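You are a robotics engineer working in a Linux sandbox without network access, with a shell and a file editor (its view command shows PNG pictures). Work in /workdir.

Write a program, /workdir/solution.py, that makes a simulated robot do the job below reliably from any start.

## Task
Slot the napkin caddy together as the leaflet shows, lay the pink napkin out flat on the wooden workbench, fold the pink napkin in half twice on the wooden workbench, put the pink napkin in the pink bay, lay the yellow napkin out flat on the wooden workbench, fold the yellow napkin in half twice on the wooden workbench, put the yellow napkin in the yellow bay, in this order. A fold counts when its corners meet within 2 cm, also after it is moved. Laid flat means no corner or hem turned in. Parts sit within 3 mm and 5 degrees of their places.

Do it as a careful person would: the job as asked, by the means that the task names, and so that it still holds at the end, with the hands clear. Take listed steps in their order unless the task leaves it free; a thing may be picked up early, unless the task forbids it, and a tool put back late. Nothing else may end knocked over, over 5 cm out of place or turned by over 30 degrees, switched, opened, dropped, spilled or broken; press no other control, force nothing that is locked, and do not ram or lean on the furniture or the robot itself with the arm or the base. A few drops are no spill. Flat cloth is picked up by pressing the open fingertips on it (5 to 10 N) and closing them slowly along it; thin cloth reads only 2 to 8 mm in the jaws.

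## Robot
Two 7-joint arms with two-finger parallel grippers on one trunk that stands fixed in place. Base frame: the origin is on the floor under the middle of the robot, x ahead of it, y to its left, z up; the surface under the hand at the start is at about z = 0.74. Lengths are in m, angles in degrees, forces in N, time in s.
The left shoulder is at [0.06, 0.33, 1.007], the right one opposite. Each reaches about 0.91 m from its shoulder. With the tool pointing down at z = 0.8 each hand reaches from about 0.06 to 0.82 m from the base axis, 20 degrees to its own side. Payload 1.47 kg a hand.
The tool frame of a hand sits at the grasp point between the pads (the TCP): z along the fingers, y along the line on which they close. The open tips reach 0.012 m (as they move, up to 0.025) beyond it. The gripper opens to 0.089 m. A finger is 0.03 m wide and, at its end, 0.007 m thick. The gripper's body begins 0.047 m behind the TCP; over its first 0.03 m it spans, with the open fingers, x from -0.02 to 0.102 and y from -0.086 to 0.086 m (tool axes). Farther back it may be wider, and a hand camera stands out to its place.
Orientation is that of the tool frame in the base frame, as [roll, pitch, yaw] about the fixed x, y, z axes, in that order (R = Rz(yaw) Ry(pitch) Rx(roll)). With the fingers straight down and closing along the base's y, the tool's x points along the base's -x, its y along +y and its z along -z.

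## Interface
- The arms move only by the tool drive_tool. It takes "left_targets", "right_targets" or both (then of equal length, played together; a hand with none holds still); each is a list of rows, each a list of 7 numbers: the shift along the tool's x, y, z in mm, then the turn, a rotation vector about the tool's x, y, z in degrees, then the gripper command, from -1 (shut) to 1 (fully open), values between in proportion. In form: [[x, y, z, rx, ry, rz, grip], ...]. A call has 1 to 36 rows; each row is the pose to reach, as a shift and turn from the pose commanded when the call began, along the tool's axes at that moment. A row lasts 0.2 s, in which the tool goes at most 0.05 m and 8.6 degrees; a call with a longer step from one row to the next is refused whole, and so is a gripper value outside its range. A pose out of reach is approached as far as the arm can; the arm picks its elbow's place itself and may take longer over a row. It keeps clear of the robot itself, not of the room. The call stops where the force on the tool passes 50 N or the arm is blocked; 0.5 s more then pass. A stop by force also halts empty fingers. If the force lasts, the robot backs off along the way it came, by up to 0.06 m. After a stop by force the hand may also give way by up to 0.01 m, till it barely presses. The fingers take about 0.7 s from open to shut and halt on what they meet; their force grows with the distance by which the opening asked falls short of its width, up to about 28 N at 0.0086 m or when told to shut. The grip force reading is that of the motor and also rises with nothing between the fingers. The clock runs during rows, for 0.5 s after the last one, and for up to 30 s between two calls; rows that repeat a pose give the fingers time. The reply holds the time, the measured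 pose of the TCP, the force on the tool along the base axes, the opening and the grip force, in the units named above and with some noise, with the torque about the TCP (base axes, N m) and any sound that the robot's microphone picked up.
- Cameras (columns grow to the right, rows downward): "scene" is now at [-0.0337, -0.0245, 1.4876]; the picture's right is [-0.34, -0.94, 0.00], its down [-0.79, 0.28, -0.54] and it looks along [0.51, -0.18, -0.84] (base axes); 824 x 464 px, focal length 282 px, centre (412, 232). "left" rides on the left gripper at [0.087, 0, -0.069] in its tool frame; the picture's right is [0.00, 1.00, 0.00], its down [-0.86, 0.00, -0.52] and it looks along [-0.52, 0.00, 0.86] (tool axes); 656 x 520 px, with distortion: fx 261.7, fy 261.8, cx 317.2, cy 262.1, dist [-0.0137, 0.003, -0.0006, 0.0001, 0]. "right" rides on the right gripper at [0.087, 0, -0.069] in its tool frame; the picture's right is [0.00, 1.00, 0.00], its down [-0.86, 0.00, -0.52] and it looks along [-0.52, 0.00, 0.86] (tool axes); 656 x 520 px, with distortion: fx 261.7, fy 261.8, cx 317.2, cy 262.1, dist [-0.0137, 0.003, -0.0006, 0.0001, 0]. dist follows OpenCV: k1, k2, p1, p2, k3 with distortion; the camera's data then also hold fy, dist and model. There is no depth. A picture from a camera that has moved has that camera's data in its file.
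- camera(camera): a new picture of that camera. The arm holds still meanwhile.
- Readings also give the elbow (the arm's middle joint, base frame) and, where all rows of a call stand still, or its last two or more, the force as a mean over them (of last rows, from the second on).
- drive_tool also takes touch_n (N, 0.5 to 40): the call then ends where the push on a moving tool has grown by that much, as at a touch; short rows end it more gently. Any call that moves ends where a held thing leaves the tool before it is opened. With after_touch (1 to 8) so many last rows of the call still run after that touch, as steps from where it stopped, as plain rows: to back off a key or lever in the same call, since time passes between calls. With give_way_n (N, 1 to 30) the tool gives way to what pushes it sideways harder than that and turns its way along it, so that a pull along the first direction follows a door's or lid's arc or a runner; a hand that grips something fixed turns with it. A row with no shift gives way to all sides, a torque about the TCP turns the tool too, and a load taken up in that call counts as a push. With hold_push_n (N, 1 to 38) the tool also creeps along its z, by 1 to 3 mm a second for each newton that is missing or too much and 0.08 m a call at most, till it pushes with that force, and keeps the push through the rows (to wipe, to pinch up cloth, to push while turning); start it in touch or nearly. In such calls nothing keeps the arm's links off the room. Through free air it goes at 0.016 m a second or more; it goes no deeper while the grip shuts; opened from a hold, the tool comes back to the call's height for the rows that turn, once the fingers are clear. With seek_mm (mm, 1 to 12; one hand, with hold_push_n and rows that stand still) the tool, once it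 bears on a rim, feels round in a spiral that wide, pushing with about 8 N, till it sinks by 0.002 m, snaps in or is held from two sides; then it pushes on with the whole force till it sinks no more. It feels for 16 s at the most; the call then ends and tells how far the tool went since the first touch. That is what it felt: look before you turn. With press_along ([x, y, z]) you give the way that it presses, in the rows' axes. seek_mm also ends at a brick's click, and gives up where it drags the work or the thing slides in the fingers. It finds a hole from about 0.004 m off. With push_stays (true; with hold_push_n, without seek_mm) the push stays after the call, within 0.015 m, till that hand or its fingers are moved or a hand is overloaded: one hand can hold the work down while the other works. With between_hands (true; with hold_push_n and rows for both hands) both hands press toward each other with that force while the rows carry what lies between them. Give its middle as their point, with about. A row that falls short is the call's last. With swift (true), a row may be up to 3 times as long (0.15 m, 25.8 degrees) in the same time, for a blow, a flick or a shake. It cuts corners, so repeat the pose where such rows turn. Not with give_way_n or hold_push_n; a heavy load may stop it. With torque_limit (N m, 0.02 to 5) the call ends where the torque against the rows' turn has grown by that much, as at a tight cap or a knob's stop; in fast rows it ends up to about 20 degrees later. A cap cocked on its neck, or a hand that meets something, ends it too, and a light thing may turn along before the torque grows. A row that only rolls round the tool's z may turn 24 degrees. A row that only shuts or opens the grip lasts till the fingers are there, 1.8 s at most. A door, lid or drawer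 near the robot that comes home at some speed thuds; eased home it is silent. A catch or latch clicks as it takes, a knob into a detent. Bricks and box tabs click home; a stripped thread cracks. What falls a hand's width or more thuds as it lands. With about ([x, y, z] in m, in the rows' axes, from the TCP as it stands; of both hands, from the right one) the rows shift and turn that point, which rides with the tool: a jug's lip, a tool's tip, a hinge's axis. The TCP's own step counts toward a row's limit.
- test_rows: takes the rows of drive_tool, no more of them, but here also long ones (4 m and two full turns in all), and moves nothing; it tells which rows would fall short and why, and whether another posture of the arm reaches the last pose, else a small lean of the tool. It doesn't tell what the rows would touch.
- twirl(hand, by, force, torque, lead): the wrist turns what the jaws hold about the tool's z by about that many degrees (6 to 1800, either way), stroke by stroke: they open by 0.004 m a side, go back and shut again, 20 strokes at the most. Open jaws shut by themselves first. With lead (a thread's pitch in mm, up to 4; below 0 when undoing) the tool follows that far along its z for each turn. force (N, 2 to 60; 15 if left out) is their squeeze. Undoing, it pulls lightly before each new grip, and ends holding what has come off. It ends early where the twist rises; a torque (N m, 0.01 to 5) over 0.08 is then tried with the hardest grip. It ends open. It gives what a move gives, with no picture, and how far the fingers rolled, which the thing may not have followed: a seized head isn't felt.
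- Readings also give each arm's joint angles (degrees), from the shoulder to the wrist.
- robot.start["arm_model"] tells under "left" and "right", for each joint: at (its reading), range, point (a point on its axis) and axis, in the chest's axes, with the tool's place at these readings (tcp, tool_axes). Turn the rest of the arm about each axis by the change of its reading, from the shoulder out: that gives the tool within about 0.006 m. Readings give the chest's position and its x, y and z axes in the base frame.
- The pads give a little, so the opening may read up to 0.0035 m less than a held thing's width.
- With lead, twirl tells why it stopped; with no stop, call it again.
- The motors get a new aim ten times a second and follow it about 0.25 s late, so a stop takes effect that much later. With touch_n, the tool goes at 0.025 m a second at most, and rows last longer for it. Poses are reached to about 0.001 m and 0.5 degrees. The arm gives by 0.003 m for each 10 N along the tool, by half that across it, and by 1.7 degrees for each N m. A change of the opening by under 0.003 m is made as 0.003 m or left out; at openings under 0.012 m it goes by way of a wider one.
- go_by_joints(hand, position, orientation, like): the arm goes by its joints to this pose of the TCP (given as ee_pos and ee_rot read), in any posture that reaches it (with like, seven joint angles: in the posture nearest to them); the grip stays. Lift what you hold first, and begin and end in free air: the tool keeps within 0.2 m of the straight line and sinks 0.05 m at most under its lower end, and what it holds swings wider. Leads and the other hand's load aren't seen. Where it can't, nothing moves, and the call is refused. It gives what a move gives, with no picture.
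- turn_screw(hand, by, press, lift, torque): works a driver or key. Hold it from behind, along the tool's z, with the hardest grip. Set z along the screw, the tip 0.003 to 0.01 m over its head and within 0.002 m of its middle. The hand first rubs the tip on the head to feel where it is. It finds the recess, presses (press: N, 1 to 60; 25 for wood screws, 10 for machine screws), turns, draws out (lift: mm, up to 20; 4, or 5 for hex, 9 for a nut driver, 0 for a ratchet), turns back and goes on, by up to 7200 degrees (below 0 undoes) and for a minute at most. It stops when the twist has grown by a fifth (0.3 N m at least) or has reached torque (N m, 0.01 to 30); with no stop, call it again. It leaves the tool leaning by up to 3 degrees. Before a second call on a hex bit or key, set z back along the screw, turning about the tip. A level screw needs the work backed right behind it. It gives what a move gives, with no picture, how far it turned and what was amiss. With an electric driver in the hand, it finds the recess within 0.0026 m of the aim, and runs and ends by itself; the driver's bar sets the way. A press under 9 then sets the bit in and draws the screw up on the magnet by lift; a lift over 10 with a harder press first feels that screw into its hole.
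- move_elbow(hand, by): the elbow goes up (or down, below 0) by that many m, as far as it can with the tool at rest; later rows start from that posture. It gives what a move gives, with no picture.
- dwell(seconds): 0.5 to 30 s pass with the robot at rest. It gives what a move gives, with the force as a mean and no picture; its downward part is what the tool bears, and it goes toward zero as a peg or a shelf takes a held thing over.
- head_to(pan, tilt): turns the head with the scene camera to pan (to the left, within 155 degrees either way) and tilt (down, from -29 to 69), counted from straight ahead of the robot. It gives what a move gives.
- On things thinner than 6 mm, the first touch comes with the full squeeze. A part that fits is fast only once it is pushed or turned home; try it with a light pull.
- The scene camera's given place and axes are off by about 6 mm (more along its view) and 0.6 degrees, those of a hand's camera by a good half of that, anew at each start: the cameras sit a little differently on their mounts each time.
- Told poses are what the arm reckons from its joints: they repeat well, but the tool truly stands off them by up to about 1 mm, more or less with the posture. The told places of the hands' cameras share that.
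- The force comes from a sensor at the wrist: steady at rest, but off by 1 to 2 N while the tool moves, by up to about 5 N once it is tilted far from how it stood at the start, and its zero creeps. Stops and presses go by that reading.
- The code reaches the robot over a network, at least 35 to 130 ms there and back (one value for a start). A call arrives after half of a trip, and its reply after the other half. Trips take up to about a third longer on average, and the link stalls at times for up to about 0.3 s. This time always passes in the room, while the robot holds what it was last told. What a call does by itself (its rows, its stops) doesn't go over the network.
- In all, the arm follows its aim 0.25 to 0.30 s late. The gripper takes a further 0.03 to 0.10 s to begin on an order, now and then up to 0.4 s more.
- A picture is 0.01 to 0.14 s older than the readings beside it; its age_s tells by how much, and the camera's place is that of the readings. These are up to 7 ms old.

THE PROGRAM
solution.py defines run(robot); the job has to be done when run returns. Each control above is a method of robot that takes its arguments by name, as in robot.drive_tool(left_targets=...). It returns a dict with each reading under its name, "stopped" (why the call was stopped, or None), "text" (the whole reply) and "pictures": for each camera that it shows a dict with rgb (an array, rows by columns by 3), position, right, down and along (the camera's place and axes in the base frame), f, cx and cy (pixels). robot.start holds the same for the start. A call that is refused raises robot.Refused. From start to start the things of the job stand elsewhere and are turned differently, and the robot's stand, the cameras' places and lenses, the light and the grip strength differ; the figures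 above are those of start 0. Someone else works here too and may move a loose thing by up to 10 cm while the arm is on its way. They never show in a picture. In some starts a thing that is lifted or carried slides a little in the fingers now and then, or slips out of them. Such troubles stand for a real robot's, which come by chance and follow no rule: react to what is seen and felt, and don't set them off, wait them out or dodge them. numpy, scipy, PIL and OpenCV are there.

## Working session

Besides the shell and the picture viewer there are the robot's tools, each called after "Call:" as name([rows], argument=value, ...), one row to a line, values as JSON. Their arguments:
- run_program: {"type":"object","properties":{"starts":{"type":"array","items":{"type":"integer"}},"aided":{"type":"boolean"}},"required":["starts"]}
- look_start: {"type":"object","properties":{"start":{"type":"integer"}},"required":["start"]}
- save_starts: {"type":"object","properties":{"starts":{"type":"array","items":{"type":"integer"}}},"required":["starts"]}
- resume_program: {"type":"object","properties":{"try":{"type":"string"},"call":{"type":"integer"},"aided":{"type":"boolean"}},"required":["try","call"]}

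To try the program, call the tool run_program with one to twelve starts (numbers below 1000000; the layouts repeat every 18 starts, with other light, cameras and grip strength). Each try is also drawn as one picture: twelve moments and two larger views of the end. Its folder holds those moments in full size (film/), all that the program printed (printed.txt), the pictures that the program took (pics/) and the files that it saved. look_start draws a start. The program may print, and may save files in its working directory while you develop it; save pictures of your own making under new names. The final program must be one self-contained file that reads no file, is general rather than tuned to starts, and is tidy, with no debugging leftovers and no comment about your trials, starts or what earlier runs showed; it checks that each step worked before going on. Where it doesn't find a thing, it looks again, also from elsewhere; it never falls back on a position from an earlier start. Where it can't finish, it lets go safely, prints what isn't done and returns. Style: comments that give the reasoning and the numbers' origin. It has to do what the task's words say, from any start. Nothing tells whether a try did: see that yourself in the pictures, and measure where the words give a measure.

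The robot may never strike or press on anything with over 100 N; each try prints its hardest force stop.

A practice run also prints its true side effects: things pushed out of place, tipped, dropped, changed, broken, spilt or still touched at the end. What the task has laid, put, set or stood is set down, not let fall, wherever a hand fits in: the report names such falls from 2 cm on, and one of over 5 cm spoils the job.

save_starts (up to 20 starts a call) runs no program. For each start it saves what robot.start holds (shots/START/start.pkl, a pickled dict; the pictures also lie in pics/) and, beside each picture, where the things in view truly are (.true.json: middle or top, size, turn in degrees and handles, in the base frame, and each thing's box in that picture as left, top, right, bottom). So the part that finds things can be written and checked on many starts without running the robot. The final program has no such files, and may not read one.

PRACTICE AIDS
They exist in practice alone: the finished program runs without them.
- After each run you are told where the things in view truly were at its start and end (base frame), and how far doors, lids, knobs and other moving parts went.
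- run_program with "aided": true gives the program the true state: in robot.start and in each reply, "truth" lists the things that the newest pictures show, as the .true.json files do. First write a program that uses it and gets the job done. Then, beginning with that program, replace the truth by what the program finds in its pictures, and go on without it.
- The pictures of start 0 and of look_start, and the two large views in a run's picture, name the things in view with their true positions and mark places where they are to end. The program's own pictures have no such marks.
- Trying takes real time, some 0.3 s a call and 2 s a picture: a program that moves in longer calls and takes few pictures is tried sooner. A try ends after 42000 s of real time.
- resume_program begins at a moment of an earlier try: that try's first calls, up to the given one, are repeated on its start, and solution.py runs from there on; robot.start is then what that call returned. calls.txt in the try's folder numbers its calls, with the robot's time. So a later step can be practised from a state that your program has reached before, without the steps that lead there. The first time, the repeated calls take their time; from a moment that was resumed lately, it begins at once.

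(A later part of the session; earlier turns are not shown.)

```bash
cd /workdir; cat dev/p6_outline.py dev/p8_fold.py dev/p9_run.py
```

```text
NAPKIN = 0.2555             # side of a napkin, measured on one lying flat
DOT_PITCH = 0.00884         # its dots form a square lattice that runs along the diagonals


def fit_line(points):
    """Middle, direction (first to last point) and scatter of a run of points."""
    middle = points.mean(0)
    _, spread, axes = np.linalg.svd(points - middle, full_matrices=False)
    along = axes[0] * np.sign(axes[0] @ (points[-1] - points[0]) or 1.0)
    return middle, along, spread[1] / np.sqrt(len(points))


def crossing(point_a, along_a, point_b, along_b):
    return point_a + along_a * np.linalg.lstsq(np.column_stack([along_a, -along_b]), point_b - point_a, rcond=None)[0][0]


def paleness(rgb):
    """Peaks on the white dots of either napkin, whatever the shade."""
    red, green = hues(rgb, 0.6)
    return -np.abs(red - green)


class Outline:
    """A napkin's silhouette on a top view: points 1 mm apart, anticlockwise from above."""

    def __init__(self, top, mask):
        self.top, self.mask = top, mask
        contour = max(cv2.findContours(mask.astype(np.uint8), cv2.RETR_EXTERNAL, cv2.CHAIN_APPROX_NONE)[0], key=len)
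        points = top.place(ndimage.gaussian_filter1d(contour[:, 0, ::-1].astype(float), 1.2, axis=0, mode="wrap"))
        following = np.roll(points, -1, 0)
        area = np.sum(points[:, 0] * following[:, 1] - points[:, 1] * following[:, 0]) / 2
        points = points if area > 0 else points[::-1]
        loop = np.vstack([points, points[:1]])
        run = np.concatenate([[0], np.cumsum(np.linalg.norm(np.diff(loop, axis=0), axis=1))])
        self.points = np.column_stack([np.interp(np.arange(0, run[-1], 0.001), run, c) for c in loop.T])
        self.area = mask.sum() * top.cell ** 2
        self.middle = top.grid[mask].mean(0)
        self.dots = paleness(top.rgb)
        self.whole = not (ndimage.binary_dilation(mask, iterations=3) & ~top.seen).any()

    def run(self, start, stop):
        return self.points[np.arange(start, stop, 1 if stop > start else -1) % len(self.points)]

    def hem(self, index, reach=14):
        """The point of the outline at an index, and the outward normal there."""
        middle, along, _ = fit_line(self.run(index - reach, index + reach + 1))
        return middle, np.array([along[1], -along[0]])

    def leaves(self, start, out):
        """Where a straight way from inside leaves the cloth."""
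        way = start + np.arange(0, 0.25, 0.001)[:, None] * out
        return way[(self.top.sample(self.mask, way) > 0.5).argmin()]

    def touches(self, outline, within=0.015):
        return outline is not None and cKDTree(self.points).query(outline.points)[0].min() < within

    def rectangle(self):
        """The rectangle that the outline follows, with each side on the median of its stretch of
        outline. Returns its corners, anticlockwise, and how far each is from the cloth."""
        corners = cv2.boxPoints(cv2.minAreaRect(self.points.astype(np.float32) * 1000)).astype(float) / 1000
        corners = corners[np.argsort([heading(c - self.middle) for c in corners])]
        sides = []
        for a, b in zip(corners, np.roll(corners, -1, 0)):
            along, length = unit(b - a), np.linalg.norm(b - a)
            offset = self.points - a
            run, depth = offset @ along, offset @ [-along[1], along[0]]
            near = (np.abs(run / length - 0.5) < 0.38) & (depth < 0.03)
            if near.sum() < 20:
                sides.append((a, along))
                continue
            line = cv2.fitLine(self.points[near].astype(np.float32) * 1000, cv2.DIST_L1, 0, 0.01, 0.001).ravel()
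            sides.append((line[2:] / 1000, line[:2]))
        corners = np.array([crossing(*sides[k - 1], *sides[k]) for k in range(4)])
        return corners, cKDTree(self.points).query(corners)[0]

    def lattice(self, place, radius=0.011):
        """Direction (mod 90 degrees) and clearness of the dot lattice round a place."""
        offset = self.top.grid - place
        near = self.mask & (np.abs(offset).max(2) < 2.5 * radius)
        near &= ndimage.binary_erosion(self.mask, iterations=2)
        if near.sum() < 100:
            return 0.0, 0.0
        offset = offset[near]
        weight = np.exp(-(offset ** 2).sum(1) / (2 * radius ** 2))
        dots = self.dots[near] - np.average(self.dots[near], weights=weight)
        angles = np.arange(0, 180, 3.0)
        along = offset @ direction(angles)
        # A raised patch looks coarser and a sloping one finer, so three pitches are tried.
        waves = np.max([np.abs((weight * dots) @ np.exp(2j * np.pi * along / (DOT_PITCH * k))) for k in (0.88, 1.0, 1.12)], 0)
        both = np.sqrt(waves[:30] * waves[30:]) / np.sqrt(weight.sum() * (weight * dots ** 2).sum())
        return angles[both.argmax()], both.max()

    def corners(self):
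        """Every sharp bend of the outline, with how much it looks like a corner of the cloth itself."""
        back, ahead = np.roll(self.points, 25, 0) - self.points, np.roll(self.points, -25, 0) - self.points
        opening = np.degrees(np.arctan2(ahead[:, 0] * back[:, 1] - ahead[:, 1] * back[:, 0], (back * ahead).sum(1))) % 360
        smooth = ndimage.gaussian_filter1d(opening, 3, mode="wrap")
        found = []
        for index in np.flatnonzero((smooth == ndimage.minimum_filter1d(smooth, 41, mode="wrap")) & (smooth < 135)):
            first, second = fit_line(self.run(index - 10, index - 42)), fit_line(self.run(index + 10, index + 42))
            out = -unit(first[1] + second[1])
            near = self.run(index - 12, index + 13)
            index += int((near @ out).argmax()) - 12
            tip = self.points[index % len(self.points)]
            angle = np.degrees(np.arccos(np.clip(first[1] @ second[1], -1, 1)))
            rows, clear = self.lattice(tip - 0.024 * out)
            skew = [abs(wrap(heading(leg[1]) - rows - 45, 90)) for leg in (first, second)]
            found.append(dict(index=index % len(self.points), tip=tip, out=out, angle=angle, skew=skew, clear=clear,
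                              blunt=(crossing(*first[:2], *second[:2]) - tip) @ out, rough=max(first[2], second[2])))
        return found


def napkin_outline(view, colour, centre, half, z, allowed=None, cell=0.001, least=0.005):
    """The largest patch of a napkin's colour, with its white dots filled in; None if there is none."""
    top = TopView(view, centre, half, z, cell)
    mask = colour_masks(top.rgb, top.wood)[colour] & top.seen
    if allowed is not None:
        mask &= allowed(top)
    mask = mask.astype(np.uint8)
    mask = cv2.morphologyEx(mask, cv2.MORPH_CLOSE, cv2.getStructuringElement(cv2.MORPH_ELLIPSE, (7, 7)))
    mask = cv2.morphologyEx(mask, cv2.MORPH_OPEN, np.ones((3, 3), np.uint8))
    labels, count = ndimage.label(mask)
    if count == 0:
        return None
    sizes = np.bincount(labels.ravel())[1:]
    if sizes.max() < least / top.cell ** 2:
        return None
    return Outline(top, ndimage.binary_fill_holes(labels == sizes.argmax() + 1))


class Rectangle:
    """A flat or folded napkin: its middle, its size along its axes, and their yaw nearest to a guess."""

    def __init__(self, outline, yaw):
        corners, self.gaps = outline.rectangle()
        sides = np.roll(corners, -1, 0) - corners
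        turns = np.array([wrap(heading(side) - yaw, 90) for side in sides])
        self.yaw = yaw + np.average(turns, weights=np.linalg.norm(sides, axis=1))
        self.ahead, self.left = direction(self.yaw), direction(self.yaw + 90)
        self.middle = corners.mean(0)
        axes = np.column_stack([self.ahead, self.left])
        self.size = 2 * np.abs((corners - self.middle) @ axes).mean(0)
        self.points = (outline.points - self.middle) @ axes
        beyond = (np.abs(self.points) - self.size / 2).max(1)
        self.bulge, self.dent = beyond.max(), -beyond.min()
        log('RECT', self.middle, round(self.yaw, 1), (self.size * 1000).round(1), (self.gaps * 1000).round(1), round(self.bulge * 1000, 1), round(self.dent * 1000, 1), 'spans', (1000 * np.array([self.end_spans(0), self.end_spans(1)])).round().ravel())

    def span(self, axis, aside):
        """The cloth's extent along an axis, so far beside the middle."""
        band = self.points[np.abs(self.points[:, 1 - axis] - aside) < 0.008, axis]
        return np.median(band[band > 0]) - np.median(band[band < 0]) if (band > 0).any() and (band < 0).any() else 0.0

    def end_spans(self, axis):
        """The extent along an axis close to either side, where the corners show in it."""
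        return np.array([self.span(axis, side * (self.size[1 - axis] / 2 - 0.02)) for side in (1, -1)])

    def fits(self, size, under, over, rough):
        """True if no side is more than under or over a size, and the outline strays by no more than rough."""
        off = self.size - size
        return (off + under).min() > 0 and off.max() < over and max(self.gaps.max(), self.bulge, self.dent) < rough


def bench_edge(top, outward):
    """The edge of the bench's top that faces along a base axis, as a point and its outward normal, or None.
    Red less blue is over twice as high on the wood as on the floor, also where the wood is overexposed."""
    masks = colour_masks(top.rgb, top.wood)
    warmth = ndimage.gaussian_filter(top.rgb[..., 0].astype(float) - top.rgb[..., 2], 1)
    labels, count = ndimage.label(top.seen & (warmth > 0.58 * np.median(warmth[masks["wood"] & top.seen])))
    if count == 0:
        return None
    bench = labels == np.bincount(labels.ravel())[1:].argmax() + 1
    depth = np.where(bench, top.grid @ outward, -np.inf)
    last = bench & (depth == depth.max(np.abs(outward).argmax(), keepdims=True))
    hidden = ndimage.binary_opening(masks["pink"] | masks["yellow"]) | ~top.seen
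    points = top.grid[last & ~ndimage.binary_dilation(hidden, iterations=4, border_value=1)]
    inliers = points
    for tolerance in (0.01, 0.004, 0.002):
        if len(inliers) < 50:
            return None
        line = cv2.fitLine(inliers.astype(np.float32) * 1000, cv2.DIST_L1, 0, 0.01, 0.001).ravel().astype(float)
        point, normal = line[2:] / 1000, np.array([line[1], -line[0]])
        inliers = points[np.abs((points - point) @ normal) < tolerance]
    normal *= np.sign(normal @ outward)
    return (point + top.cell / 2 * normal, normal) if normal @ outward > 0.95 and len(inliers) > len(points) / 2 else None


HALF = NAPKIN / 2
# The way of a hem that is folded over: angle about the fold, share of the full radius, share of the hand's
# turn. It keeps inside the circle, since a taut flap would drag the lower half along.
ARC = ((10, 1, 0.05), (30, 0.97, 0.15), (55, 0.93, 0.3), (90, 0.85, 0.55), (120, 0.85, 0.8), (145, 0.9, 1), (160, 0.93, 1))
FACE_TILT = 70              # fingers this far from upright take an overhang by its faces
# In the jaws two layers read about 2.3 mm and four 3.1 mm; more than that means a corner is turned in.
TWO_LAYERS, FOUR_LAYERS = (HOLDS, 0.0032), (0.0026, 0.0039)
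EDGE_GAP = 0.004            # between the lower fingertip and the bench's edge


def fold_path(axis, radius, out, yaw, rolls, short, drop):
    """Takes fingertips from one side of a fold's axis to the other, to end short of and above the mirror place."""
    path = [tip_pose(axis + radius * k * np.cos(np.radians(angle)) * out, CLOTH_Z + radius * k * np.sin(np.radians(angle)),
                     yaw, 0, rolls[0] + share * (rolls[1] - rolls[0])) for angle, k, share in ARC]
    return path + [tip_pose(axis - (radius - short) * out, CLOTH_Z + drop, yaw, 0, rolls[1])]


def first_fold(worker, colour, space, square):
    """Folds the far half toward the robot. The jaws close on the hem's lip from both sides without touching
    the bench, and carrying it over bends the lip back straight. Where the hem lies too flat for that,
    it is pinched up, and the crease is ironed afterwards. Returns the strip's Rectangle."""
    ahead, crease = square.ahead, HALF - LIP
    axes = abreast(square.middle + 0.001 * ahead, 0.80, NAPKIN - 0.04, CAMERAS_OUTWARD, square.yaw)
    worker.travel({h: pose(q[:2] + (crease + 0.003) * ahead, *q[2:6], PINCH_GAP) for h, q in axes.items()})
    worker.move({h: [pose(z=BENCH + 0.0025 + tip_reach(PINCH_GAP))] * 2 for h in HANDS}, step=0.02)
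    worker.move({h: [pose(q[:2] + crease * ahead, gap=0)] for h, q in axes.items()})
    log('LIP', [worker.opening(h) for h in HANDS])
    lipless = {h: (q[:2] + (square.size[0] / 2 - 0.001) * ahead, ahead, q[3]) for h, q in axes.items() if not holding(worker, [h])}
    if not lipless or pinch(worker, lipless):
        worker.move({h: fold_path(q[:2], (worker.aim[h][:2] - q[:2]) @ ahead, ahead, q[3], (0, 0), 0.002, 0.01)
                     for h, q in axes.items()}, step=0.02)
        worker.last_seen[colour] = square.middle - HALF / 2 * ahead
    folded = holding(worker, HANDS)
    let_go(worker, HANDS)
    for h in lipless if folded else ():
        iron(worker, axes[h][:2] - (HALF - 0.012) * ahead, -ahead)
    strip = Rectangle(see_napkin(worker, colour, space, 0.3), square.yaw)
    # Corners that miss each other by 12 mm make the strip 6 mm too wide at that end.
    if not strip.fits([HALF, NAPKIN], 0.012, 0.01, 0.012) or np.abs(strip.end_spans(0) - 0.1265).max() > 0.0065:
        raise Spoilt("the first fold of the " + colour + " napkin is uneven")
    return strip


def overhang(worker, colour, space, folded, turn, over):
    """Turns a folded napkin and slides it till it stands out over the bench's left edge. Returns the place
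    just off that edge which is on the napkin's middle line, the edge's outward normal, and the Rectangle."""
    size = folded.size[::-1] if turn else folded.size
    point, out = np.array([0, space.left]), np.array([0, 1.0])
    x = max(space.near + 0.11, 0.33)            # the arm folds no closer
    for attempt in range(5):
        by = heading(out) - 90 + turn - folded.yaw
        goal = crossing(point + (over - size[1] / 2) * out, direction(heading(out) - 90), np.array([x, 0]), np.array([0, 1]))
        if attempt and abs(by) < 2 and abs((goal - folded.middle) @ out) < 0.003:
            return folded.middle + (EDGE_GAP - (folded.middle - point) @ out) * out, out, folded
        # The tips stand along a strip; on a square they end up along the edge, well inside it.
        yaw = wound("left", goal, folded.yaw + by / 2 + 90 * (size[1] < 0.2 and not turn), 180) - by / 2
        slide(worker, "left", pose(folded.middle, 0, yaw, 0, 0, FULL_GAP), goal, by)
        worker.last_seen[colour], turn = goal, 0
        outline = see_napkin(worker, colour, space, 0.3)
        folded = Rectangle(outline, heading(out) - 90)
        if not folded.fits(size, [0.01, 0.025], 0.01, 0.018):
            break
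        # What stands out droops and looks short, so the other end tells where the napkin lies.
        folded.middle, folded.size[1] = folded.middle + (size[1] - folded.size[1]) / 2 * folded.left, size[1]
        point, out = bench_edge(outline.top, np.array([0, 1])) or (point, out)
        space.left = point[1]
        log('EDGE', point, out, 'over', (folded.middle - point) @ out + size[1] / 2)
    raise Spoilt("the folded " + colour + " napkin could not be slid to the bench's edge")


def face_grip(worker, place, out, layers):
    """The left hand takes all layers of an overhang: the lower finger comes in 30 mm low, rises till it
    bears the cloth, and stays there while the upper one shuts. Returns the yaw, or None if the jaws read amiss."""
    yaw = wound("left", place, heading(out) + 90)
    across = np.array([*(-np.cos(np.radians(FACE_TILT)) * out), np.sin(np.radians(FACE_TILT))])

    def lower_tip(back, below, gap):
        middle = np.array([*(place + back * out), BENCH + 0.001 - below]) + gap / 2 * across
        return tip_pose(middle, middle[2], yaw, 0, -FACE_TILT, gap)

    outside = lower_tip(0.05, 0.03, 0.06)
    worker.park("right")
    worker.travel({"left": pose(outside, 0.9, *outside[3:])})
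    worker.go("left", outside, lower_tip(0.02, 0.03, 0.06), step=0.03)
    if not worker.go("left", lower_tip(0, 0.03, 0.06), lower_tip(0, 0, 0.06), step=0.005, touch_n=8):
        worker.go("left", *(lower_tip(0, 0, gap) for gap in (0.045, 0.03, 0.014, 0, 0)))
        log('FACE', worker.opening('left'))
        if layers[0] < worker.opening("left") < layers[1]:
            return yaw
        worker.go("left", *(lower_tip(0, 0, gap) for gap in (0.014, 0.03)))
    worker.shift("left", [*(0.05 * out), 0], step=0.02)
    worker.go("left", pose(z=0.9))
    return None


def take_overhang(worker, colour, space, folded, turn, over, aside, layers):
    """Slides a folded napkin over the edge and grips it there, so far beside its middle toward the robot.
    Returns the gripped place, the edge's outward normal, the hand's yaw and the napkin's Rectangle."""
    for attempt in range(3):
        place, out, folded = overhang(worker, colour, space, folded, turn * (attempt == 0), over + 0.003 * attempt)
        place = place - aside * folded.ahead
        yaw = face_grip(worker, place, out, layers)
        if yaw is not None:
            return place, out, yaw, folded
    raise Spoilt("the " + colour + " napkin could not be gripped at the bench's edge")


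def second_fold(worker, colour, space, strip):
    """Folds the strip's left half onto its right half. A pinch from above would miss the lower layer,
    so the end is taken by its faces at the bench's edge. Returns the square's Rectangle."""
    place, out, yaw, strip = take_overhang(worker, colour, space, strip, 0, 0.022, 0, TWO_LAYERS)
    end_roll = 40
    *arc, end = fold_path(strip.middle, (place - strip.middle) @ out, out, yaw, (-FACE_TILT, end_roll), 0.003, 0.014)
    worker.go("left", *arc, step=0.02, turn=6)
    worker.go("left", end, step=0.01)
    # The lower finger keeps its height while the jaws open, then slips out from under the hem.
    rise = np.sin(np.radians(end_roll)) / 2
    worker.go("left", *(pose(end[:2] - back * out, end[2] + gap * rise + up, gap=gap)
                        for gap, back, up in ((0.014, 0, 0), (0.03, 0, 0), (0.03, 0.02, 0.005), (0.03, 0.04, 0.085))), step=0.01)
    worker.last_seen[colour] = strip.middle - HALF / 2 * out
    square = Rectangle(see_napkin(worker, colour, space, 0.3), strip.yaw)
    if not square.fits(HALF, 0.012, 0.011, 0.012) or max(*square.end_spans(0), *square.end_spans(1)) > HALF + 0.008:
        raise Spoilt("the second fold of the " + colour + " napkin is uneven")
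    return square


def hand_over(worker, depth):
    """Passes the napkin from the left hand to the right one, which alone reaches the bays. It hangs as a
    diamond with its corners on top; each hand comes in square to one of the two upper sides."""
    corner = np.array([0.42, max(0.05, worker.caddy.xy[1] + 0.25), 1.0])
    down_left, down_right = unit([0, 1, -1]), unit([0, -1, -1])

    def hold(hand, left, right, gap):
        tips = corner + left * down_left + right * down_right
        return tip_pose(tips, tips[2], CAMERAS_OUTWARD[hand], -45, 0, gap)

    worker.go("left", hold("left", 0.02, depth, 0), step=0.03)
    for reach in (0.018, 0.028):
        if not holding(worker, ["left"]):
            return False
        worker.travel({"right": hold("right", -0.05, 0.058, 0.07)})
        worker.go("right", hold("right", reach, 0.058, 0.07), step=0.02)
        peek(worker, 'right')
        worker.still({"right": [0, 0]})
        log('OVER', [worker.opening(h) for h in HANDS])
        if worker.opening("right") > FOUR_LAYERS[0]:
            worker.still({"left": [0.04]})
            worker.shift("left", -0.06 * down_right)
            worker.go("right", tip_pose(corner[:2] + [0, -0.11], 0.98, CAMERAS_OUTWARD["right"]), step=0.025)
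            worker.park("left")
            return holding(worker, ["right"])
        worker.still({"right": [0.07]})
    return False


def bay_of(caddy, colour):
    """A bay's middle, and the way from the divider to it."""
    away = caddy.axes[:2, 0] * (1 if colour == "yellow" else -1)
    return caddy.xy + BAY_X * away, away


def bay_path(caddy, colour):
    """The way of drawing a hanging napkin in over one side of its bay that strains the wrist least, or None.
    The camera stays off the divider, and the fingers point back at the napkin, as they did when they took it."""
    middle, away = bay_of(caddy, colour)
    middle = middle - 0.006 * away          # the napkin is held that far beside its middle
    options = []
    for side, winding in itertools.product((90, -90), (0, -360)):
        yaw = heading(-away) + winding
        ahead = direction(yaw + side)
        path = [tip_pose(middle + along * ahead, z, yaw, 0, lean_toward(-ahead, yaw, tilt)) for along, z, tilt in (
            (-0.16, 0.98, 0), (-0.16, 0.9, 0), (-0.12, 0.86, 0), (-0.07, 0.82, 8), (-0.01, 0.79, 16), (0.038, 0.768, 16))]
        if all(reach_left("right", q) > 0.005 and room_left("right", q) > 0.005 for q in path):
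            strain = max(150, *(abs(q[3] - wrist_middle("right", q)) for q in path))
            options.append((strain + (ahead[1] > 0), len(options), path))
    return min(options)[2] if options else None


def lay_in_bay(worker, colour):
    """Looks at the caddy on the way, then lays down what the right hand holds. Returns whether it could."""
    path = bay_path(worker.caddy, colour)
    if path:
        worker.go("right", tip_pose((worker.caddy.xy + path[0][:2]) / 2, 0.99, path[0][3]), pose(), pose(), step=0.025)
        worker.caddy = base_in(worker.view("right"), worker.caddy) or worker.caddy
        path = bay_path(worker.caddy, colour)
        log('BAY', worker.caddy.origin, worker.caddy.yaw, path and path[-1])
    if not path or not holding(worker, ["right"]):
        return False
    worker.go("right", *path, step=0.025)
    peek(worker, 'right')
    worker.go("right", pose(gap=0.014), pose(gap=0.028), pose(z=0.88), step=0.02)
    return True


def dotted(top):
    """Where a top view shows the napkins' dots: small spots that are at least 8 % paler than the cloth round them."""
    pale = ndimage.gaussian_filter(paleness(top.rgb), 1)
    labels, _ = ndimage.label(ndimage.white_tophat(pale, size=7) > 0.08)
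    sizes = np.bincount(labels.ravel())
    near = ndimage.distance_transform_edt(~((sizes > 4) & (sizes < 60))[labels]) < 8
    return ndimage.distance_transform_edt(near) > 6


def napkin_in_bay(worker, colour, height):
    """The outline of what lies in a bay, or None. Only the dots tell it from the floor."""
    middle, _ = bay_of(worker.caddy, colour)
    view = worker.look("right", middle, height, wound("right", middle, worker.caddy.yaw + 90, 180))
    state(colour, 'INBAY')
    return napkin_outline(view, colour, middle, 0.13, BASE_Z + 0.007, dotted, least=0.002)


def put_in_bay(worker, colour, space, square):
    """Takes the folded napkin by all four layers close to its corners, so that they stay together, and lays
    it in its bay. If it does not lie there as a square, it is taken out again."""
    over = 0.019
    place, out, yaw, square = take_overhang(worker, colour, space, square, -90, over, HALF / 2 - 0.02, FOUR_LAYERS)
    # The hand comes upright only as the napkin does, since a bend at the jaws would stagger the layers.
    worker.go("left", *(tip_pose(place - back * out, z, yaw, 0, roll) for back, z, roll in (
        (0.005, 0.765, -65), (0.02, 0.8, -45), (0.05, 0.84, -22), (0.08, 0.88, 0))), step=0.022)
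    if hand_over(worker, over - EDGE_GAP) and lay_in_bay(worker, colour):
        middle, away = bay_of(worker.caddy, colour)
        for height in (0.3, 0.24):
            outline = napkin_in_bay(worker, colour, height)
            if outline and np.linalg.norm(outline.middle - middle) < 0.025 and Rectangle(outline, worker.caddy.yaw).fits(HALF, 0.016, 0.02, 0.025):
                return
        if outline:
            yaw = wound("right", middle, heading(-away))
            across = direction(yaw + 90)
            pinch(worker, {"right": (middle + (np.clip((outline.middle - middle) @ across, -0.02, 0.02) + 0.02) * across, across, yaw)}, 0.04, BASE_Z + 0.006)
    set_down(worker, colour, space)
    raise Spoilt("the " + colour + " napkin did not get into its bay folded")


def set_down(worker, colour, space):
    """Whatever cloth a hand still holds is laid on the bare bench; it may hang 0.27 below the fingertips."""
    for hand in HANDS:
        if worker.gap[hand] == 0 and holding(worker, [hand]):
            worker.park(other(hand))
            worker.go(hand, pose(z=1.12), pose(space.middle - [0.04, 0], 1.12, CAMERAS_OUTWARD[hand], 0, 0), pose(space.middle + [0.04, 0], 0.785), step=0.03)
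            worker.last_seen[colour] = space.middle
            let_go(worker, [hand])


def stow_napkin(worker, colour, later):
    """One napkin's three steps. After a step that went wrong it is laid out anew."""
    dice = np.random.default_rng(0)
    space = survey(worker)
    if later:
        clear_space(worker, colour, later, space)
    for attempt in range(6):
        try:
            square = lay_flat(worker, colour, later, space, attempt > 0, dice)
            state(colour, 'FLAT')
            strip = first_fold(worker, colour, space, square)
            state(colour, 'FOLD1')
            square = second_fold(worker, colour, space, strip)
            state(colour, 'FOLD2')
            put_in_bay(worker, colour, space, square)
            return
        except Spoilt as trouble:
            log('SPOILT', trouble)
            reason = trouble
    raise Failed(reason)


def run(robot):
    robot = Spy(robot)
    worker = Worker(robot)
    try:
        calibrate_cameras(worker)
        if ASSEMBLE:
            assemble(worker)
        for colour, later in ORDER:
            DBG['colour'] = colour
            stow_napkin(worker, colour, later)
    except Failed as trouble:
        log('FAILED', trouble)
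        print("Not done:", trouble)
    DBG['limit'] = 1e9
    worker.park(*HANDS)
```

```bash
cd /workdir; cat dev/p7_flatten.py; cat dev/dbg.py dev/exp12.py dev/bf.sh
```

```text
CLOTH_Z = BENCH + 0.002
PRESSED_Z = BENCH + TIP_REACH + 0.001       # the TCP while the fingertips stand on the cloth
PINCH_GAP = 0.03            # narrower jaws slip off the hem instead of buckling it
LIP = 0.0127                # a pinch leaves the hem creased this far in
HOLDS = 0.0007              # empty jaws read under 0.3 mm, one layer of cloth 1.7 mm


class Spoilt(Failed):
    """A step went wrong in a way that laying the napkin out anew can mend."""


def tip_reach(gap):
    """How far the fingertips stand out beyond the TCP, measured by touching the bench."""
    return np.interp(gap, (0, 0.02, 0.04, 0.06, FULL_GAP), (0.0247, 0.0257, 0.0242, 0.0214, 0.0122))


def tip_pose(xy, z, yaw, pitch=0.0, roll=0.0, gap=0.0):
    """The pose that brings the point between the fingertips, not the TCP, to a place."""
    q = pose(xy, z, yaw, pitch, roll, gap)
    q[:3] -= TIP_REACH * tool_axes(q)[:, 2]
    return q


def lean_toward(way, yaw, degrees):
    """The roll that points the fingers a little along a level way that runs with the closing line."""
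    return degrees * np.sign(direction(yaw - 90) @ way)


def off_caddy(worker, places, half=(0.19, 0.1)):
    return (np.abs((places - worker.caddy.xy) @ worker.caddy.axes[:2, :2]) > half).any(-1)


def workable(worker, hand, q):
    """In reach, with the fingers beside the caddy. The gripper's body, which spans 0.102 to the camera's
    side and begins 0.07 above the tips, clears the sides, but not the end boards' arches or the divider."""
    turn = turn_z(q[3])[:2, :2].T
    fingers = q[:2] + box(0, 0, 0.02, 0.03) @ turn
    body = q[:2] + np.mgrid[-0.115:0.04:0.015, -0.06:0.07:0.015].reshape(2, -1).T @ turn
    clear = off_caddy(worker, fingers).all() and all(off_caddy(worker, body, half).all() for half in ((0.18, 0.065), (0.015, 0.1)))
    return reachable(hand, q, -0.01) and (q[2] > 0.87 or clear)


class Space:
    """A stretch of bare bench: the x of the bench's near edge and of the stretch's far end,
    the y of its middle and of the bench's left edge."""

    def __init__(self, near, end, y, left):
        self.near, self.end, self.y, self.left = near, end, y, left
        self.other_napkin = np.inf          # the x at which it begins
        # A hem that is let go ends up to 0.035 beyond the jaws.
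        self.release = min(near + NAPKIN - 0.015, end - 0.04)
        self.middle = np.array([self.release + 0.035 - NAPKIN / 2, y])

    def on_bench(self, place, margin):
        return place[0] > self.near + margin and place[1] < self.left - margin


def abreast(middle, z, width, yaws, turn=0.0):
    """Both hands side by side, the left one on the left; turned as a pair by an angle."""
    return {h: pose(middle + side * width / 2 * direction(90 + turn), z, yaws[h] + turn, 0, 0, 0) for h, side in zip(HANDS, (1, -1))}


CAMERAS_OUTWARD = {"left": 270.0, "right": -270.0}


def survey(worker):
    """Finds the bench's edges and the deepest stretch in front of the trays that both hands can work on."""
    for shift in (0, 0.1, -0.1):
        find_caddy(worker)
        xy = np.array([0.4, worker.caddy.xy[1] + 0.36])
        top = TopView(worker.look("left", xy + [0, shift], 0.5, 180), xy + [0, shift], np.array([0.3, 0.48]), BENCH, 0.002)
        near, left = bench_edge(top, np.array([-1, 0])), bench_edge(top, np.array([0, 1]))
        log('EDGES', near, left)
        if near is None or left is None:
            continue
        near, left = near[0][0], left[0][1]
        xs, ys = top.grid[..., 0], top.grid[..., 1]
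        floors = ndimage.binary_opening(colour_masks(top.rgb, top.wood)["grey"] & top.seen, iterations=3)
        floors &= (xs > near + 0.02) & (ys < left - 0.02)
        blocked = ndimage.binary_dilation(floors, iterations=11) | ~off_caddy(worker, top.grid)    # rims and what they hide
        options = []
        for y in np.arange(xy[1] - 0.04, left - NAPKIN / 2 - 0.02, 0.01):
            space = Space(near, xs[blocked & (np.abs(ys - y) < NAPKIN / 2 + 0.015)].min(initial=near + 0.35), y, left)
            stages = [abreast(np.array([x, y]), z, 0.22, CAMERAS_OUTWARD)
                      for x, z in ((near - 0.03, 0.93), (near + 0.035, PRESSED_Z), (near + NAPKIN, PRESSED_Z))]
            if space.end > near + NAPKIN - 0.005 and all(workable(worker, h, stage[h]) for stage in stages for h in HANDS):
                options.append((min(space.end, near + 0.3) - 0.05 * abs(y - xy[1]), len(options), space))
        if options:
            log('SPACE', vars(max(options)[2]))
            return max(options)[2]
    raise Failed("no room was found on the bench to spread a napkin")


def napkin_in(worker, view, colour, space, centre, half, cell=0.001, least=0.005):
    def allowed(top):           # the bays have the napkins' colours, and so has the leaflet, which stands 0.56 back
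        return off_caddy(worker, top.grid) & (top.grid[..., 0] < space.near + 0.55)
    return napkin_outline(view, colour, centre, half, CLOTH_Z, allowed, cell, least)


def napkin_places(worker, colour, space):
    """Where a napkin may be: where it was left, else as the head sees it, else as the hands see it from high up."""
    if colour in worker.last_seen:
        yield worker.last_seen[colour]
    worker.park(*HANDS)
    lookouts = (("left", (0.4, space.left - 0.2)), ("left", (0.65, space.left - 0.2)), ("right", (0.45, -0.25)))
    for view in itertools.chain([worker.view("scene")], (worker.look(h, xy, 0.5, wound(h, xy, 180)) for h, xy in lookouts)):
        outline = napkin_in(worker, view, colour, space, BENCH_MIDDLE, BENCH_HALF + [0.05, 0.1], 0.003)
        if outline is not None:
            yield outline.middle


def see_napkin(worker, colour, space, height=0.4):
    """A napkin's whole outline, from straight above."""
    for xy in napkin_places(worker, colour, space):
        for extra in (0, 0.04, 0.1):
            hand = "left" if xy[1] > -0.25 else "right"
            outline = napkin_in(worker, worker.look(hand, xy, height + extra, wound(hand, xy, 180)), colour, space, xy, 0.3)
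            if outline is None:
                break
            xy = worker.last_seen[colour] = outline.middle
            if outline.whole:
                state(colour, 'seen area %.3f' % (outline.area / NAPKIN ** 2))
                return outline
    raise Failed("the " + colour + " napkin was not found on the bench")


def slide(worker, hand, start, to, by=0.0):
    """Presses on the cloth and takes it along, also turning: it slips on the bench long before it does under the tips."""
    worker.park(other(hand))
    worker.travel({hand: pose(start, 0.81, *start[3:])})
    worker.go(hand, pose(z=BENCH + 0.005 + tip_reach(start[6])), step=0.02)
    worker.go(hand, pose(), pose(), pose(), pose(to, yaw=start[3] + by), hold_push_n=4, step=0.03, turn=6)
    worker.go(hand, pose(z=0.86))


def drag(worker, space, outline, way, by):
    """Slides a crumpled napkin by a shift, with the shut fingertips on its farthest part along a way."""
    inner = outline.top.grid[ndimage.binary_erosion(outline.mask, iterations=14)]
    for place in inner[np.argsort(-inner @ way)][::200]:
        goal = np.clip(place + by, [space.near + 0.03, -np.inf], [np.inf, space.left - 0.03])
        for hand in sorted(HANDS, key=lambda h: np.linalg.norm(SHOULDER[h] - place)):
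            start = pose(place, PRESSED_Z, wound(hand, place, 180, 180), 0, 0, 0)
            if space.on_bench(place, 0.02) and workable(worker, hand, start) and workable(worker, hand, pose(goal, *start[2:])):
                log('DRAG', hand, place, by)
                slide(worker, hand, start, goal)
                return outline.middle + goal - place
    raise Failed("no hand reaches a napkin")


def clear_space(worker, colour, later, space):
    """Parts two napkins that touch, since a pinch would take both, and slides the one whose turn is
    still to come behind the stretch where the other will be spread."""
    for _ in range(6):
        behind = see_napkin(worker, later, space)
        front = behind.points[:, 0].min()
        if behind.touches(napkin_in(worker, behind.top.view, colour, space, behind.middle, 0.3, least=0.001)):
            outline = see_napkin(worker, colour, space)
            way = unit(unit(outline.middle - behind.middle) + 3 * (space.middle - outline.middle))
            worker.last_seen[colour] = drag(worker, space, outline, way, 0.07 * way)
        elif front < space.release + 0.04:
            worker.last_seen[later] = drag(worker, space, behind, np.array([-1, 0]), np.array([space.release + 0.075 - front, 0]))
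        else:
            return


def see_alone(worker, colour, later, space):
    """A napkin's outline, with the other one out of its way."""
    for cleared in (False, True):
        outline = see_napkin(worker, colour, space)
        behind = later and napkin_in(worker, outline.top.view, later, space, outline.middle, 0.3, least=0.001)
        space.other_napkin = behind.points[:, 0].min() if behind else np.inf
        if cleared or not (outline.touches(behind, 0.006) or space.other_napkin < space.release + 0.03):
            return outline
        clear_space(worker, colour, later, space)


def pinch(worker, spots, span=PINCH_GAP, floor=BENCH):
    """Each hand takes a loop of cloth at its {hand: (place on the edge, outward normal, yaw)}. The outer
    finger starts beside the cloth and sweeps in while the inner one stays, so that nothing is dragged.
    The hand leans so that the outer tip is the lower one; level, it may skim over the hem. The jaws
    close in small steps, since the push is not kept up while they move."""
    empty = sorted(spots, key=lambda h: h in worker.parked)
    for wide, lean, push in ((span, 2, 10), (span + 0.012, 0, 12)):
        starts = {}
        for h in empty:
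            place, out, yaw = spots[h]
            starts[h] = tip_pose(place - (wide / 2 - 0.002) * out, floor + 0.035, yaw, 0, lean_toward(-out, yaw, lean), wide)
        worker.travel(starts)
        worker.move({h: [pose(z=floor + 0.003 + tip_reach(wide))] for h in empty}, step=0.02)
        gaps = [wide, wide, *np.linspace(wide, 0.013, 6)[1:], 0, 0]
        worker.move({h: [pose(starts[h][:2] - (wide - g) / 2 * spots[h][1], gap=g) for g in gaps] for h in empty}, hold_push_n=push)
        worker.move({h: [pose(z=floor + 0.045, roll=0), pose()] for h in empty})
        log('PINCH', lean, [worker.opening(h) for h in spots])
        empty = [h for h in empty if worker.opening(h) < HOLDS]
        if not empty:
            return True
    return False


def holding(worker, hands):
    return all(worker.opening(h) > HOLDS for h in hands)


def let_go(worker, hands):
    worker.still({h: [0.045] for h in hands})
    worker.move({h: [pose(z=max(worker.aim[h][2], 0.88))] for h in hands})


def corner_score(corner, leg=None):
    """1 for a right angle whose legs run as hems do, at 45 degrees to the dots; less for other bends."""
    sharp = np.clip((135 - corner["angle"]) / 35, 0, 1)
    hems = np.exp(-(np.array(corner["skew"]) / 16) ** 2)
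    return sharp * (0.2 + 0.4 * (hems.mean() if leg is None else hems[leg]) + 0.4 * hems.prod() * (corner["angle"] > 65))


def lay_by_corner(worker, colour, space, outline, inset, chance):
    """Hangs the napkin by its likeliest corner, so that it falls open, and draws it out along the bench."""
    options = []
    for corner, hand, flip in itertools.product(outline.corners(), HANDS, (90, -90)):
        yaw = wound(hand, corner["tip"], heading(corner["out"]) + flip)
        turn = wrap(-90 - heading(corner["out"]))
        end = pose(space.middle + [0.01, -0.13], 0.785, yaw + turn, 0, 0, 0)
        begin = pose(end[:2] + [0, 0.4], 1.12, yaw + turn, 0, 0, 0)     # the diagonal is 0.36 long
        poses = pose(corner["tip"], PRESSED_Z, yaw, 0, 0, 0), begin, end
        if space.on_bench(corner["tip"], 0.008) and all(workable(worker, hand, q) for q in poses):
            score = corner_score(corner) + 4 * np.linalg.norm(corner["tip"] - outline.middle) - abs(turn) / 500
            options.append((score + 2 * chance(), len(options), hand, corner, yaw, begin, end))
    if not options:
        way = space.middle - outline.middle
        worker.last_seen[colour] = drag(worker, space, outline, way, way + np.clip([chance(), chance()], -0.03, 0.03))
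        return
    _, _, hand, corner, yaw, begin, end = max(options)
    log('ONE', inset, hand, corner['tip'], corner['angle'], corner['skew'], yaw, end[3] - yaw)
    worker.park(other(hand))
    if pinch(worker, {hand: (corner["tip"] - inset * corner["out"], corner["out"], yaw)}, 0.036):
        def on_way(share, z):
            return pose(begin[:2] + share * (end[:2] - begin[:2]), z)
        worker.go(hand, pose(outline.middle, 0.97), pose(z=1.12), begin, step=0.045)
        worker.go(hand, on_way(0.3, 1.06), on_way(0.55, 0.96), on_way(0.8, 0.85), end, step=0.04)
        worker.last_seen[colour] = space.middle
    let_go(worker, [hand])


def spot_beside(outline, index, way, inset):
    """The first place along the edge from a corner where the inner finger would stand on the cloth."""
    for along in range(16, 70, 3):
        place, normal = outline.hem(index + way * along, 11)
        place = place - inset * normal
        finger = place - (PINCH_GAP + 0.001) * normal + np.linspace(-0.012, 0.012, 7)[:, None] * [-normal[1], normal[0]]
        if outline.top.sample(outline.mask, finger).mean() > 0.7:
            break
    return place, normal


def hands_apart(poses):
    """True if neither the grippers with their cameras nor a gripper and the other arm come too close."""
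    share = np.linspace(0, 1, 12)[:, None]
    body = {h: q[:2] - 0.087 * share * direction(q[3]) for h, q in poses.items()}
    arm = {h: SHOULDER[h] + share * (q[:2] - SHOULDER[h]) for h, q in poses.items()}
    return all(cKDTree(body[h]).query(body[other(h)])[0].min() > 0.1 and cKDTree(arm[h]).query(poses[other(h)][:2])[0] > 0.125
               for h in HANDS)


def lane(space, width):
    """The y along which two hands lay a napkin. The left one has no room to spare toward its shoulder."""
    return space.y - max(width - 0.22, 0) / 2


class Pair:
    """A way for both hands to take two places of the outline and to bring them abreast."""

    def __init__(self, ends, flips):
        self.turn, self.width = wrap(heading(ends[0][0] - ends[1][0]) - 90), np.linalg.norm(ends[0][0] - ends[1][0])
        self.spots = {h: (*end, wound(h, end[0], heading(end[1]) + flip)) for h, end, flip in zip(HANDS, ends, flips)}
        self.yaws = {h: spot[2] - self.turn - wrap(spot[2] - self.turn - 90, 180) for h, spot in self.spots.items()}
        self.turns_over = (ends[0][1] + ends[1][1]) @ direction(self.turn) < 0
        cameras_inward = (wrap(self.yaws["left"]) > 0) + (wrap(self.yaws["right"]) < 0)
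        self.cost = abs(self.turn) / 300 + 0.1 * cameras_inward

    def possible(self, worker, space):
        y = lane(space, self.width)
        stages = [{h: pose(place, PRESSED_Z, yaw, 0, 0, 0) for h, (place, _, yaw) in self.spots.items()},
                  abreast(np.array([space.near - 0.03, y]), 0.93, self.width, self.yaws),
                  abreast(np.array([space.release, y]), 0.79, self.width, self.yaws)]
        return abs(self.turn) < 125 and all(hands_apart(s) and all(workable(worker, h, s[h]) for h in HANDS) for s in stages)


def likely_hems(outline):
    """Stretches of the outline as (first index, last index, score): 2.6 for a whole hem between two corners."""
    corners = outline.corners()
    for a, b in itertools.permutations(corners, 2):
        length = np.linalg.norm(a["tip"] - b["tip"])
        yield a["index"], b["index"], corner_score(a, 1) + corner_score(b, 0) + 0.6 * np.exp(-((length - 0.245) / 0.02) ** 2)
    for corner in corners:          # the hem's other corner may be hidden
        yield corner["index"], corner["index"] + 225, corner_score(corner, 1)
        yield corner["index"] - 225, corner["index"], corner_score(corner, 0)


def best_pair(worker, outline, space, inset, may_finish, chance):
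    """The stretch of outline that is most like a hem: its score and the Pair that takes it. Pinches leave
    ridges. Only the last lay should turn the napkin over, which makes all of them hollows; these later
    point into the folds instead of holding the corners apart. A doubled napkin is turned over
    each time, so that its open side gets its turn."""
    options = []
    for first, last, score in likely_hems(outline):
        length = np.linalg.norm(outline.run(first, first + 1) - outline.run(last, last + 1))
        way_round = 0.001 * ((last - first) % len(outline.points))
        ends = spot_beside(outline, first, 1, inset), spot_beside(outline, last, -1, inset)
        if not 0.15 < length < 0.32 or way_round > 1.3 * length or not all(space.on_bench(p + 0.006 * n, 0.003) for p, n in ends):
            continue
        score -= way_round / length - 1
        luck = chance()
        for order, flips in itertools.product((ends, ends[::-1]), itertools.product((90, -90), repeat=2)):
            pair = Pair(order, flips)
            if pair.possible(worker, space):
                liking = pair.turns_over * (0.6 if inset or (may_finish and score > 2.1) else -0.5)
                options.append((score + liking - pair.cost + luck, len(options), score, pair))
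    return max(options)[2:] if options else (0, None)


def lay_by_pair(worker, colour, space, outline, pair):
    """Hangs the napkin between both hands in front of the bench and draws it in over the edge, which
    sweeps the lower hem out. Lowered onto the bench instead, that hem would roll under.
    Returns whether both hands kept their hold."""
    def follow(stages, **options):
        worker.move({h: [stage[h] for stage in stages] for h in HANDS}, **options)

    log('TWO', 'FLIP' if pair.turns_over else 'STRAIGHT', pair.spots, pair.yaws, pair.turn)
    if pinch(worker, pair.spots):
        left, right = (worker.aim[h][:2] for h in HANDS)
        width, yaws, turn = np.linalg.norm(left - right) - 0.004, pair.yaws, pair.turn
        over = np.array([space.near + 0.1, lane(space, width)])
        follow([abreast(((left + right) / 2 + outline.middle) / 2, 0.88, width, yaws, turn)]
               + [abreast(outline.middle + t * (over - outline.middle), 1.05, width, yaws, turn * (1 - t))
                  for t in np.linspace(0, 1, int(abs(turn) / 15) + 2)], step=0.045)
        # Taut at 2 N, then 5 mm of slack.
        follow([abreast(over, 1.05, max(width, 0.26), yaws)], step=0.004, touch_n=2)
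        width = worker.at("left")[1] - worker.at("right")[1] - 0.005
        log('WIDTH', width, [worker.opening(h) for h in HANDS])
        front = space.near - 0.03 if holding(worker, HANDS) else space.near + 0.03
        path = ((front, 1.05), (front, 1.05), (front, 0.93), (space.near + 0.03, 0.86), (space.near + 0.12, 0.80), (space.release, 0.79))
        follow([abreast(np.array([x, lane(space, width)]), z, width, yaws) for x, z in path], step=0.03)
        worker.last_seen[colour] = space.middle
    held = holding(worker, HANDS)
    let_go(worker, HANDS)
    return held


def iron(worker, place, out):
    """Strokes the hem at a place outward: one fingertip holds the cloth 44 mm inside it, and the other,
    which bears less, pushes over what stands up."""
    inner = place - 0.044 * out
    for hand in HANDS if place[1] < 0.1 else ["left"]:          # farther left, the arms get in each other's way
        yaws = sorted((wound(hand, inner, heading(out) + side) for side in (90, -90)), key=lambda y: abs(y - worker.aim[hand][3]))
        for yaw in yaws:
            start = tip_pose(inner, 0.775, yaw, 0, lean_toward(out, yaw, 1.5))
            stroke = [pose(start[:2] + gap / 2 * out, BENCH + 0.003 + tip_reach(gap), *start[3:6], gap)
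                      for gap in (0, 0, 0, *np.linspace(0.013, 0.06, 6))]
            if workable(worker, hand, stroke[0]) and workable(worker, hand, stroke[-1]):
                worker.park(other(hand))
                worker.travel({hand: start})
                worker.go(hand, stroke[0], step=0.02)
                worker.go(hand, *stroke[1:], hold_push_n=4)
                worker.go(hand, pose(z=TRAVEL_Z))
                log('IRON', hand, place, out)
                return


def strokes(square, sides, again):
    """Where to iron, as (place on the cloth, way outward). At first the ends of the hems that the jaws have
    creased; if that was not enough, wherever the napkin is still short."""
    axes = square.ahead, square.left
    if again:
        lines = [(axis, aside) for axis in (0, 1) for aside in (-0.11, -0.055, 0, 0.055, 0.11) if square.span(axis, aside) < NAPKIN - 0.006]
    else:
        lines = itertools.product((0, 1) if sides else (0,), (-0.11, 0.11))
    return [(square.middle + aside * axes[1 - axis], way * axes[axis]) for axis, aside in lines for way in (-1, 1)]


def smooth_out(worker, colour, space, outline, sides):
    """Irons a napkin that lies open. Returns its Rectangle if it then is a full square, else None."""
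    square = Rectangle(outline, 0)
    for again in (False, True):
        if not square.fits(NAPKIN, 0.03, 0.01, 0.03):
            break
        # The fingers need 0.033 beyond the far hem's crease, and both hands work best square to the robot.
        crowded = square.middle[0] + square.size[0] / 2 - again * LIP + 0.033 - min(space.end, space.other_napkin)
        if crowded > 0.004 or abs(square.yaw) > 8:
            start = pose(square.middle, 0, wound("left", square.middle, square.yaw, 180), 0, 0, FULL_GAP)
            slide(worker, "left", start, square.middle - [max(crowded, 0), 0], -square.yaw)
            outline = see_napkin(worker, colour, space)
            square = Rectangle(outline, 0)
        for start, out in strokes(square, sides, again):
            iron(worker, outline.leaves(start, out), out)
        outline = see_napkin(worker, colour, space)
        square = Rectangle(outline, 0)
        # A hem or corner that is turned in takes a whole lip's width, 12 mm, off the outline.
        if square.fits(NAPKIN, 0.008, 0.006, 0.008):
            return square
    return None


def lay_flat(worker, colour, later, space, doubled, dice):
    """Lays the napkin out again and again, each time by the best corners that show, till it is a full
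    square. Returns its Rectangle; the far hem is then left with a low lip that points outward."""
    laid, by_corner, stuck, area = None, False, int(doubled), 0
    for attempt in range(20):
        outline = see_alone(worker, colour, later, space)
        turned_over = laid is not None and laid.turns_over
        if turned_over and not stuck and Rectangle(outline, 0).fits(NAPKIN, 0.03, 0.01, 0.03):
            square = smooth_out(worker, colour, space, outline, abs(laid.turn) > 45)
            if square:
                return square
            outline = see_alone(worker, colour, later, space)
        # A napkin that stays small is doubled along the edge taken. A pinch inside the edge gets the top layer alone.
        before, area = area, outline.area / NAPKIN ** 2
        stuck = 0 if area > 0.7 or by_corner or (laid and area > before + 0.05) else stuck + bool(laid)
        inset = 0.015 * bool(stuck)

        def chance():               # grows, so that a grip that keeps failing is not chosen for ever
            return dice.normal(0, 0.04 + 0.015 * attempt)
        score, pair = best_pair(worker, outline, space, inset, not turned_over, chance)
        log('PAIR', score, stuck)
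        by_corner = pair is None or stuck > 2 or score < (0.3 if by_corner else 2.0 if area < 0.42 else 0.9)
        if by_corner:
            lay_by_corner(worker, colour, space, outline, inset, chance)
        laid = pair if not by_corner and lay_by_pair(worker, colour, space, outline, pair) else None
    raise Failed("the " + colour + " napkin could not be laid flat")

# ---- development only ----
import pickle, time, json
np.set_printoptions(precision=4, suppress=True, linewidth=200)
_LOG = open('log.txt', 'a')
_T0 = time.time()
DBG = {'n': 0, 'truth': None, 'sim': 0, 'calls': 0, 'all': {}}
def log(*a):
    print('[%5.0f %6.1f c%d]' % (time.time() - _T0, DBG['sim'], DBG['calls']), *a, file=_LOG); _LOG.flush()
def TR(name):
    return (TRS(name) or [None])[0]
def TRS(name):
    return DBG['all'].get(name, [])
def _note(tr):
    DBG['truth'] = tr
    for n in {t['name'] for t in tr or []}: DBG['all'][n] = [t for t in tr if t['name'] == n]
class Spy:
    def __init__(s, r):
        s._r = r; s.start = r.start; s.Refused = r.Refused; _note(r.start.get('truth')); s.last = r.start
    def __getattr__(s, name):
        f = getattr(s._r, name)
        def g(**kw):
            if name == 'camera' and DBG['sim'] > DBG.get('limit', 1e9): raise Failed('dev time limit')
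            out = f(**kw); DBG['calls'] += 1
            if 'truth' in out: _note(out['truth'])
            if 'time_s' in out: DBG['sim'] = out['time_s']; s.last = out
            if name == 'camera':
                DBG['n'] += 1
                p = dict(out['pictures'][kw['camera']]); rgb = p.pop('rgb')
                nm = 'v%03d' % DBG['n']
                cv2.imwrite(nm + '.png', rgb[:, :, ::-1])
                pickle.dump({'cam': p, 'name': kw['camera'], 'truth': out.get('truth'), 'state': {k: v for k, v in s.last.items() if k not in ('pictures', 'truth', 'text')}}, open(nm + '.pkl', 'wb'))
                log('   pic', nm, kw['camera'])
            elif name in ('drive_tool', 'go_by_joints'):
                hs = [h for h in HANDS if h + '_targets' in kw or kw.get('hand') == h]
                log('  ', {k: v for k, v in kw.items() if 'targets' not in k} or '', *['%s%s%s F%s o%.4f j7=%.0f' % (h[0], out[h + '_ee_pos'], out[h + '_ee_rot'], out.get(h + '_mean force', out[h + '_contact_force']), out[h + '_opening'], out[h + '_joint angles'][6]) for h in hs], out['stopped'] or '', *[l for l in out['text'].split('\n') if ':' not in l or 'sound' in l or 'short' in l])
            return out
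        return g
def state(colour, tag=''):
    T = TR(colour + ' napkin'); fresh = any(t['name'] == colour + ' napkin' for t in DBG['truth'] or [])
    if T:
        c = np.array(T['own_corners']); d = [int(1000 * np.linalg.norm(c[i] - c[j])) for i, j in ((0, 1), (1, 2), (2, 3), (3, 0), (0, 2), (1, 3))]
        log('STATE', tag, 'open', T['lies_open'], 'top', T['top_z'], 'd', d, c.tolist(), '' if fresh else 'STALE')
def peek(worker, cam):
    worker.view(cam); state(DBG['colour'], 'peek')
ASSEMBLE=True; ORDER=[('pink','yellow'),('yellow',None)]; DBG['limit']=2200
#!/bin/sh
# bf.sh exp.py : dev build of everything
cd /workdir; dev/build.sh p1_core.py p2_camera.py p3_hands.py p4_shapes.py p5_assembly.py p6_outline.py p7_flatten.py p8_fold.py p9_run.py dbg.py "$@"
```

```bash
cd /workdir; for d in runs/05[012]_start*; do grep -n "left the tool\|leaves the tool" $d/log.txt | cut -c1-220 | sed "s|^|$d |"; done; cat dev/ed.py; cat dev/build.sh
```

```text
runs/051_start101 91:[  278  138.7 c82]     r[0.4671, -0.4899, 0.8027][180.0, 0.0, -0.2] F[0.4, 0.2, -0.1] o0.0000 j7=-24 stopped in row 2 (right hand): the held thing left the tool; the commanded pose is now the measured one
runs/051_start106 92:[  270  135.4 c83]     r[0.4461, -0.3317, 0.9303][179.7, 0.0, 3.2] F[0.5, -0.4, 0.3] o0.0000 j7=-4 stopped in row 9 (right hand): the held thing left the tool; the commanded pose is now the measured one
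runs/051_start99 317:[ 1198  426.9 c261]     l[0.2926, 0.2328, 1.0506][-179.9, 0.0, -84.1] F[0.3, 0.0, 0.2] o0.0020 j7=-32 r[0.3134, 0.0322, 1.0495][-179.8, 0.0, -84.1] F[0.1, 0.1, 0.0] o0.0000 j7=140 stopped in row 25 (right hand): the 
runs/052_start110 176:[  522  244.3 c149]     r[0.6204, 0.0466, 0.9296][179.8, -20.1, 84.9] F[-0.4, 0.7, 0.4] o0.0000 j7=-58 stopped in row 6 (right hand): the held thing left the tool; the commanded pose is now the measured one
runs/052_start112 138:[  427  209.9 c120]     l[0.5905, -0.0396, 0.8387][-179.8, -0.2, -84.7] F[-0.4, 0.2, -0.3] o0.0000 j7=-49 stopped in row 1 (left hand): the held thing left the tool; the commanded pose is now the measured one
runs/052_start112 1011:[ 6045 1522.5 c810]     l[0.5346, 0.3214, 0.8337][-180.0, 0.2, 87.1] F[-0.6, -0.4, 0.2] o0.0000 j7=87 stopped in row 3 (left hand): the held thing left the tool; the commanded pose is now the measured one
runs/052_start114 428:[ 1851  594.5 c349]     l[0.524, 0.2763, 0.9303][180.0, -0.1, 87.2] F[0.3, -0.1, 0.2] o0.0000 j7=94 stopped in row 5 (left hand): the held thing left the tool; the commanded pose is now the measured one
runs/052_start114 704:[ 4079 1003.6 c563]     l[0.4172, 0.2715, 1.0507][179.9, -0.2, 73.1] F[0.1, -0.2, 0.2] o0.0000 j7=83 r[0.3615, 0.0959, 1.0497][179.9, -0.1, 72.9] F[-0.1, -0.7, 0.4] o0.0024 j7=-18 stopped in row 17 (left hand): the h
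def sub(path, old, new):
    s=open(path).read(); assert s.count(old)==1,(path,old,s.count(old)); open(path,'w').write(s.replace(old,new))
def between(path, a, b, new):
    s=open(path).read(); i=s.index(a); j=s.index(b,i) if b else len(s); open(path,'w').write(s[:i]+new+s[j:])
P1,P2,P3,P4,P5,P6,P7,P8,P9=['/workdir/dev/'+n+'.py' for n in ('p1_core','p2_camera','p3_hands','p4_shapes','p5_assembly','p6_outline','p7_flatten','p8_fold','p9_run')]
#!/bin/sh
# build.sh files... : concatenates dev parts into solution.py
cd /workdir/dev && cat "$@" > ../solution.py && python3 -m py_compile ../solution.py && rm -rf ../__pycache__
```

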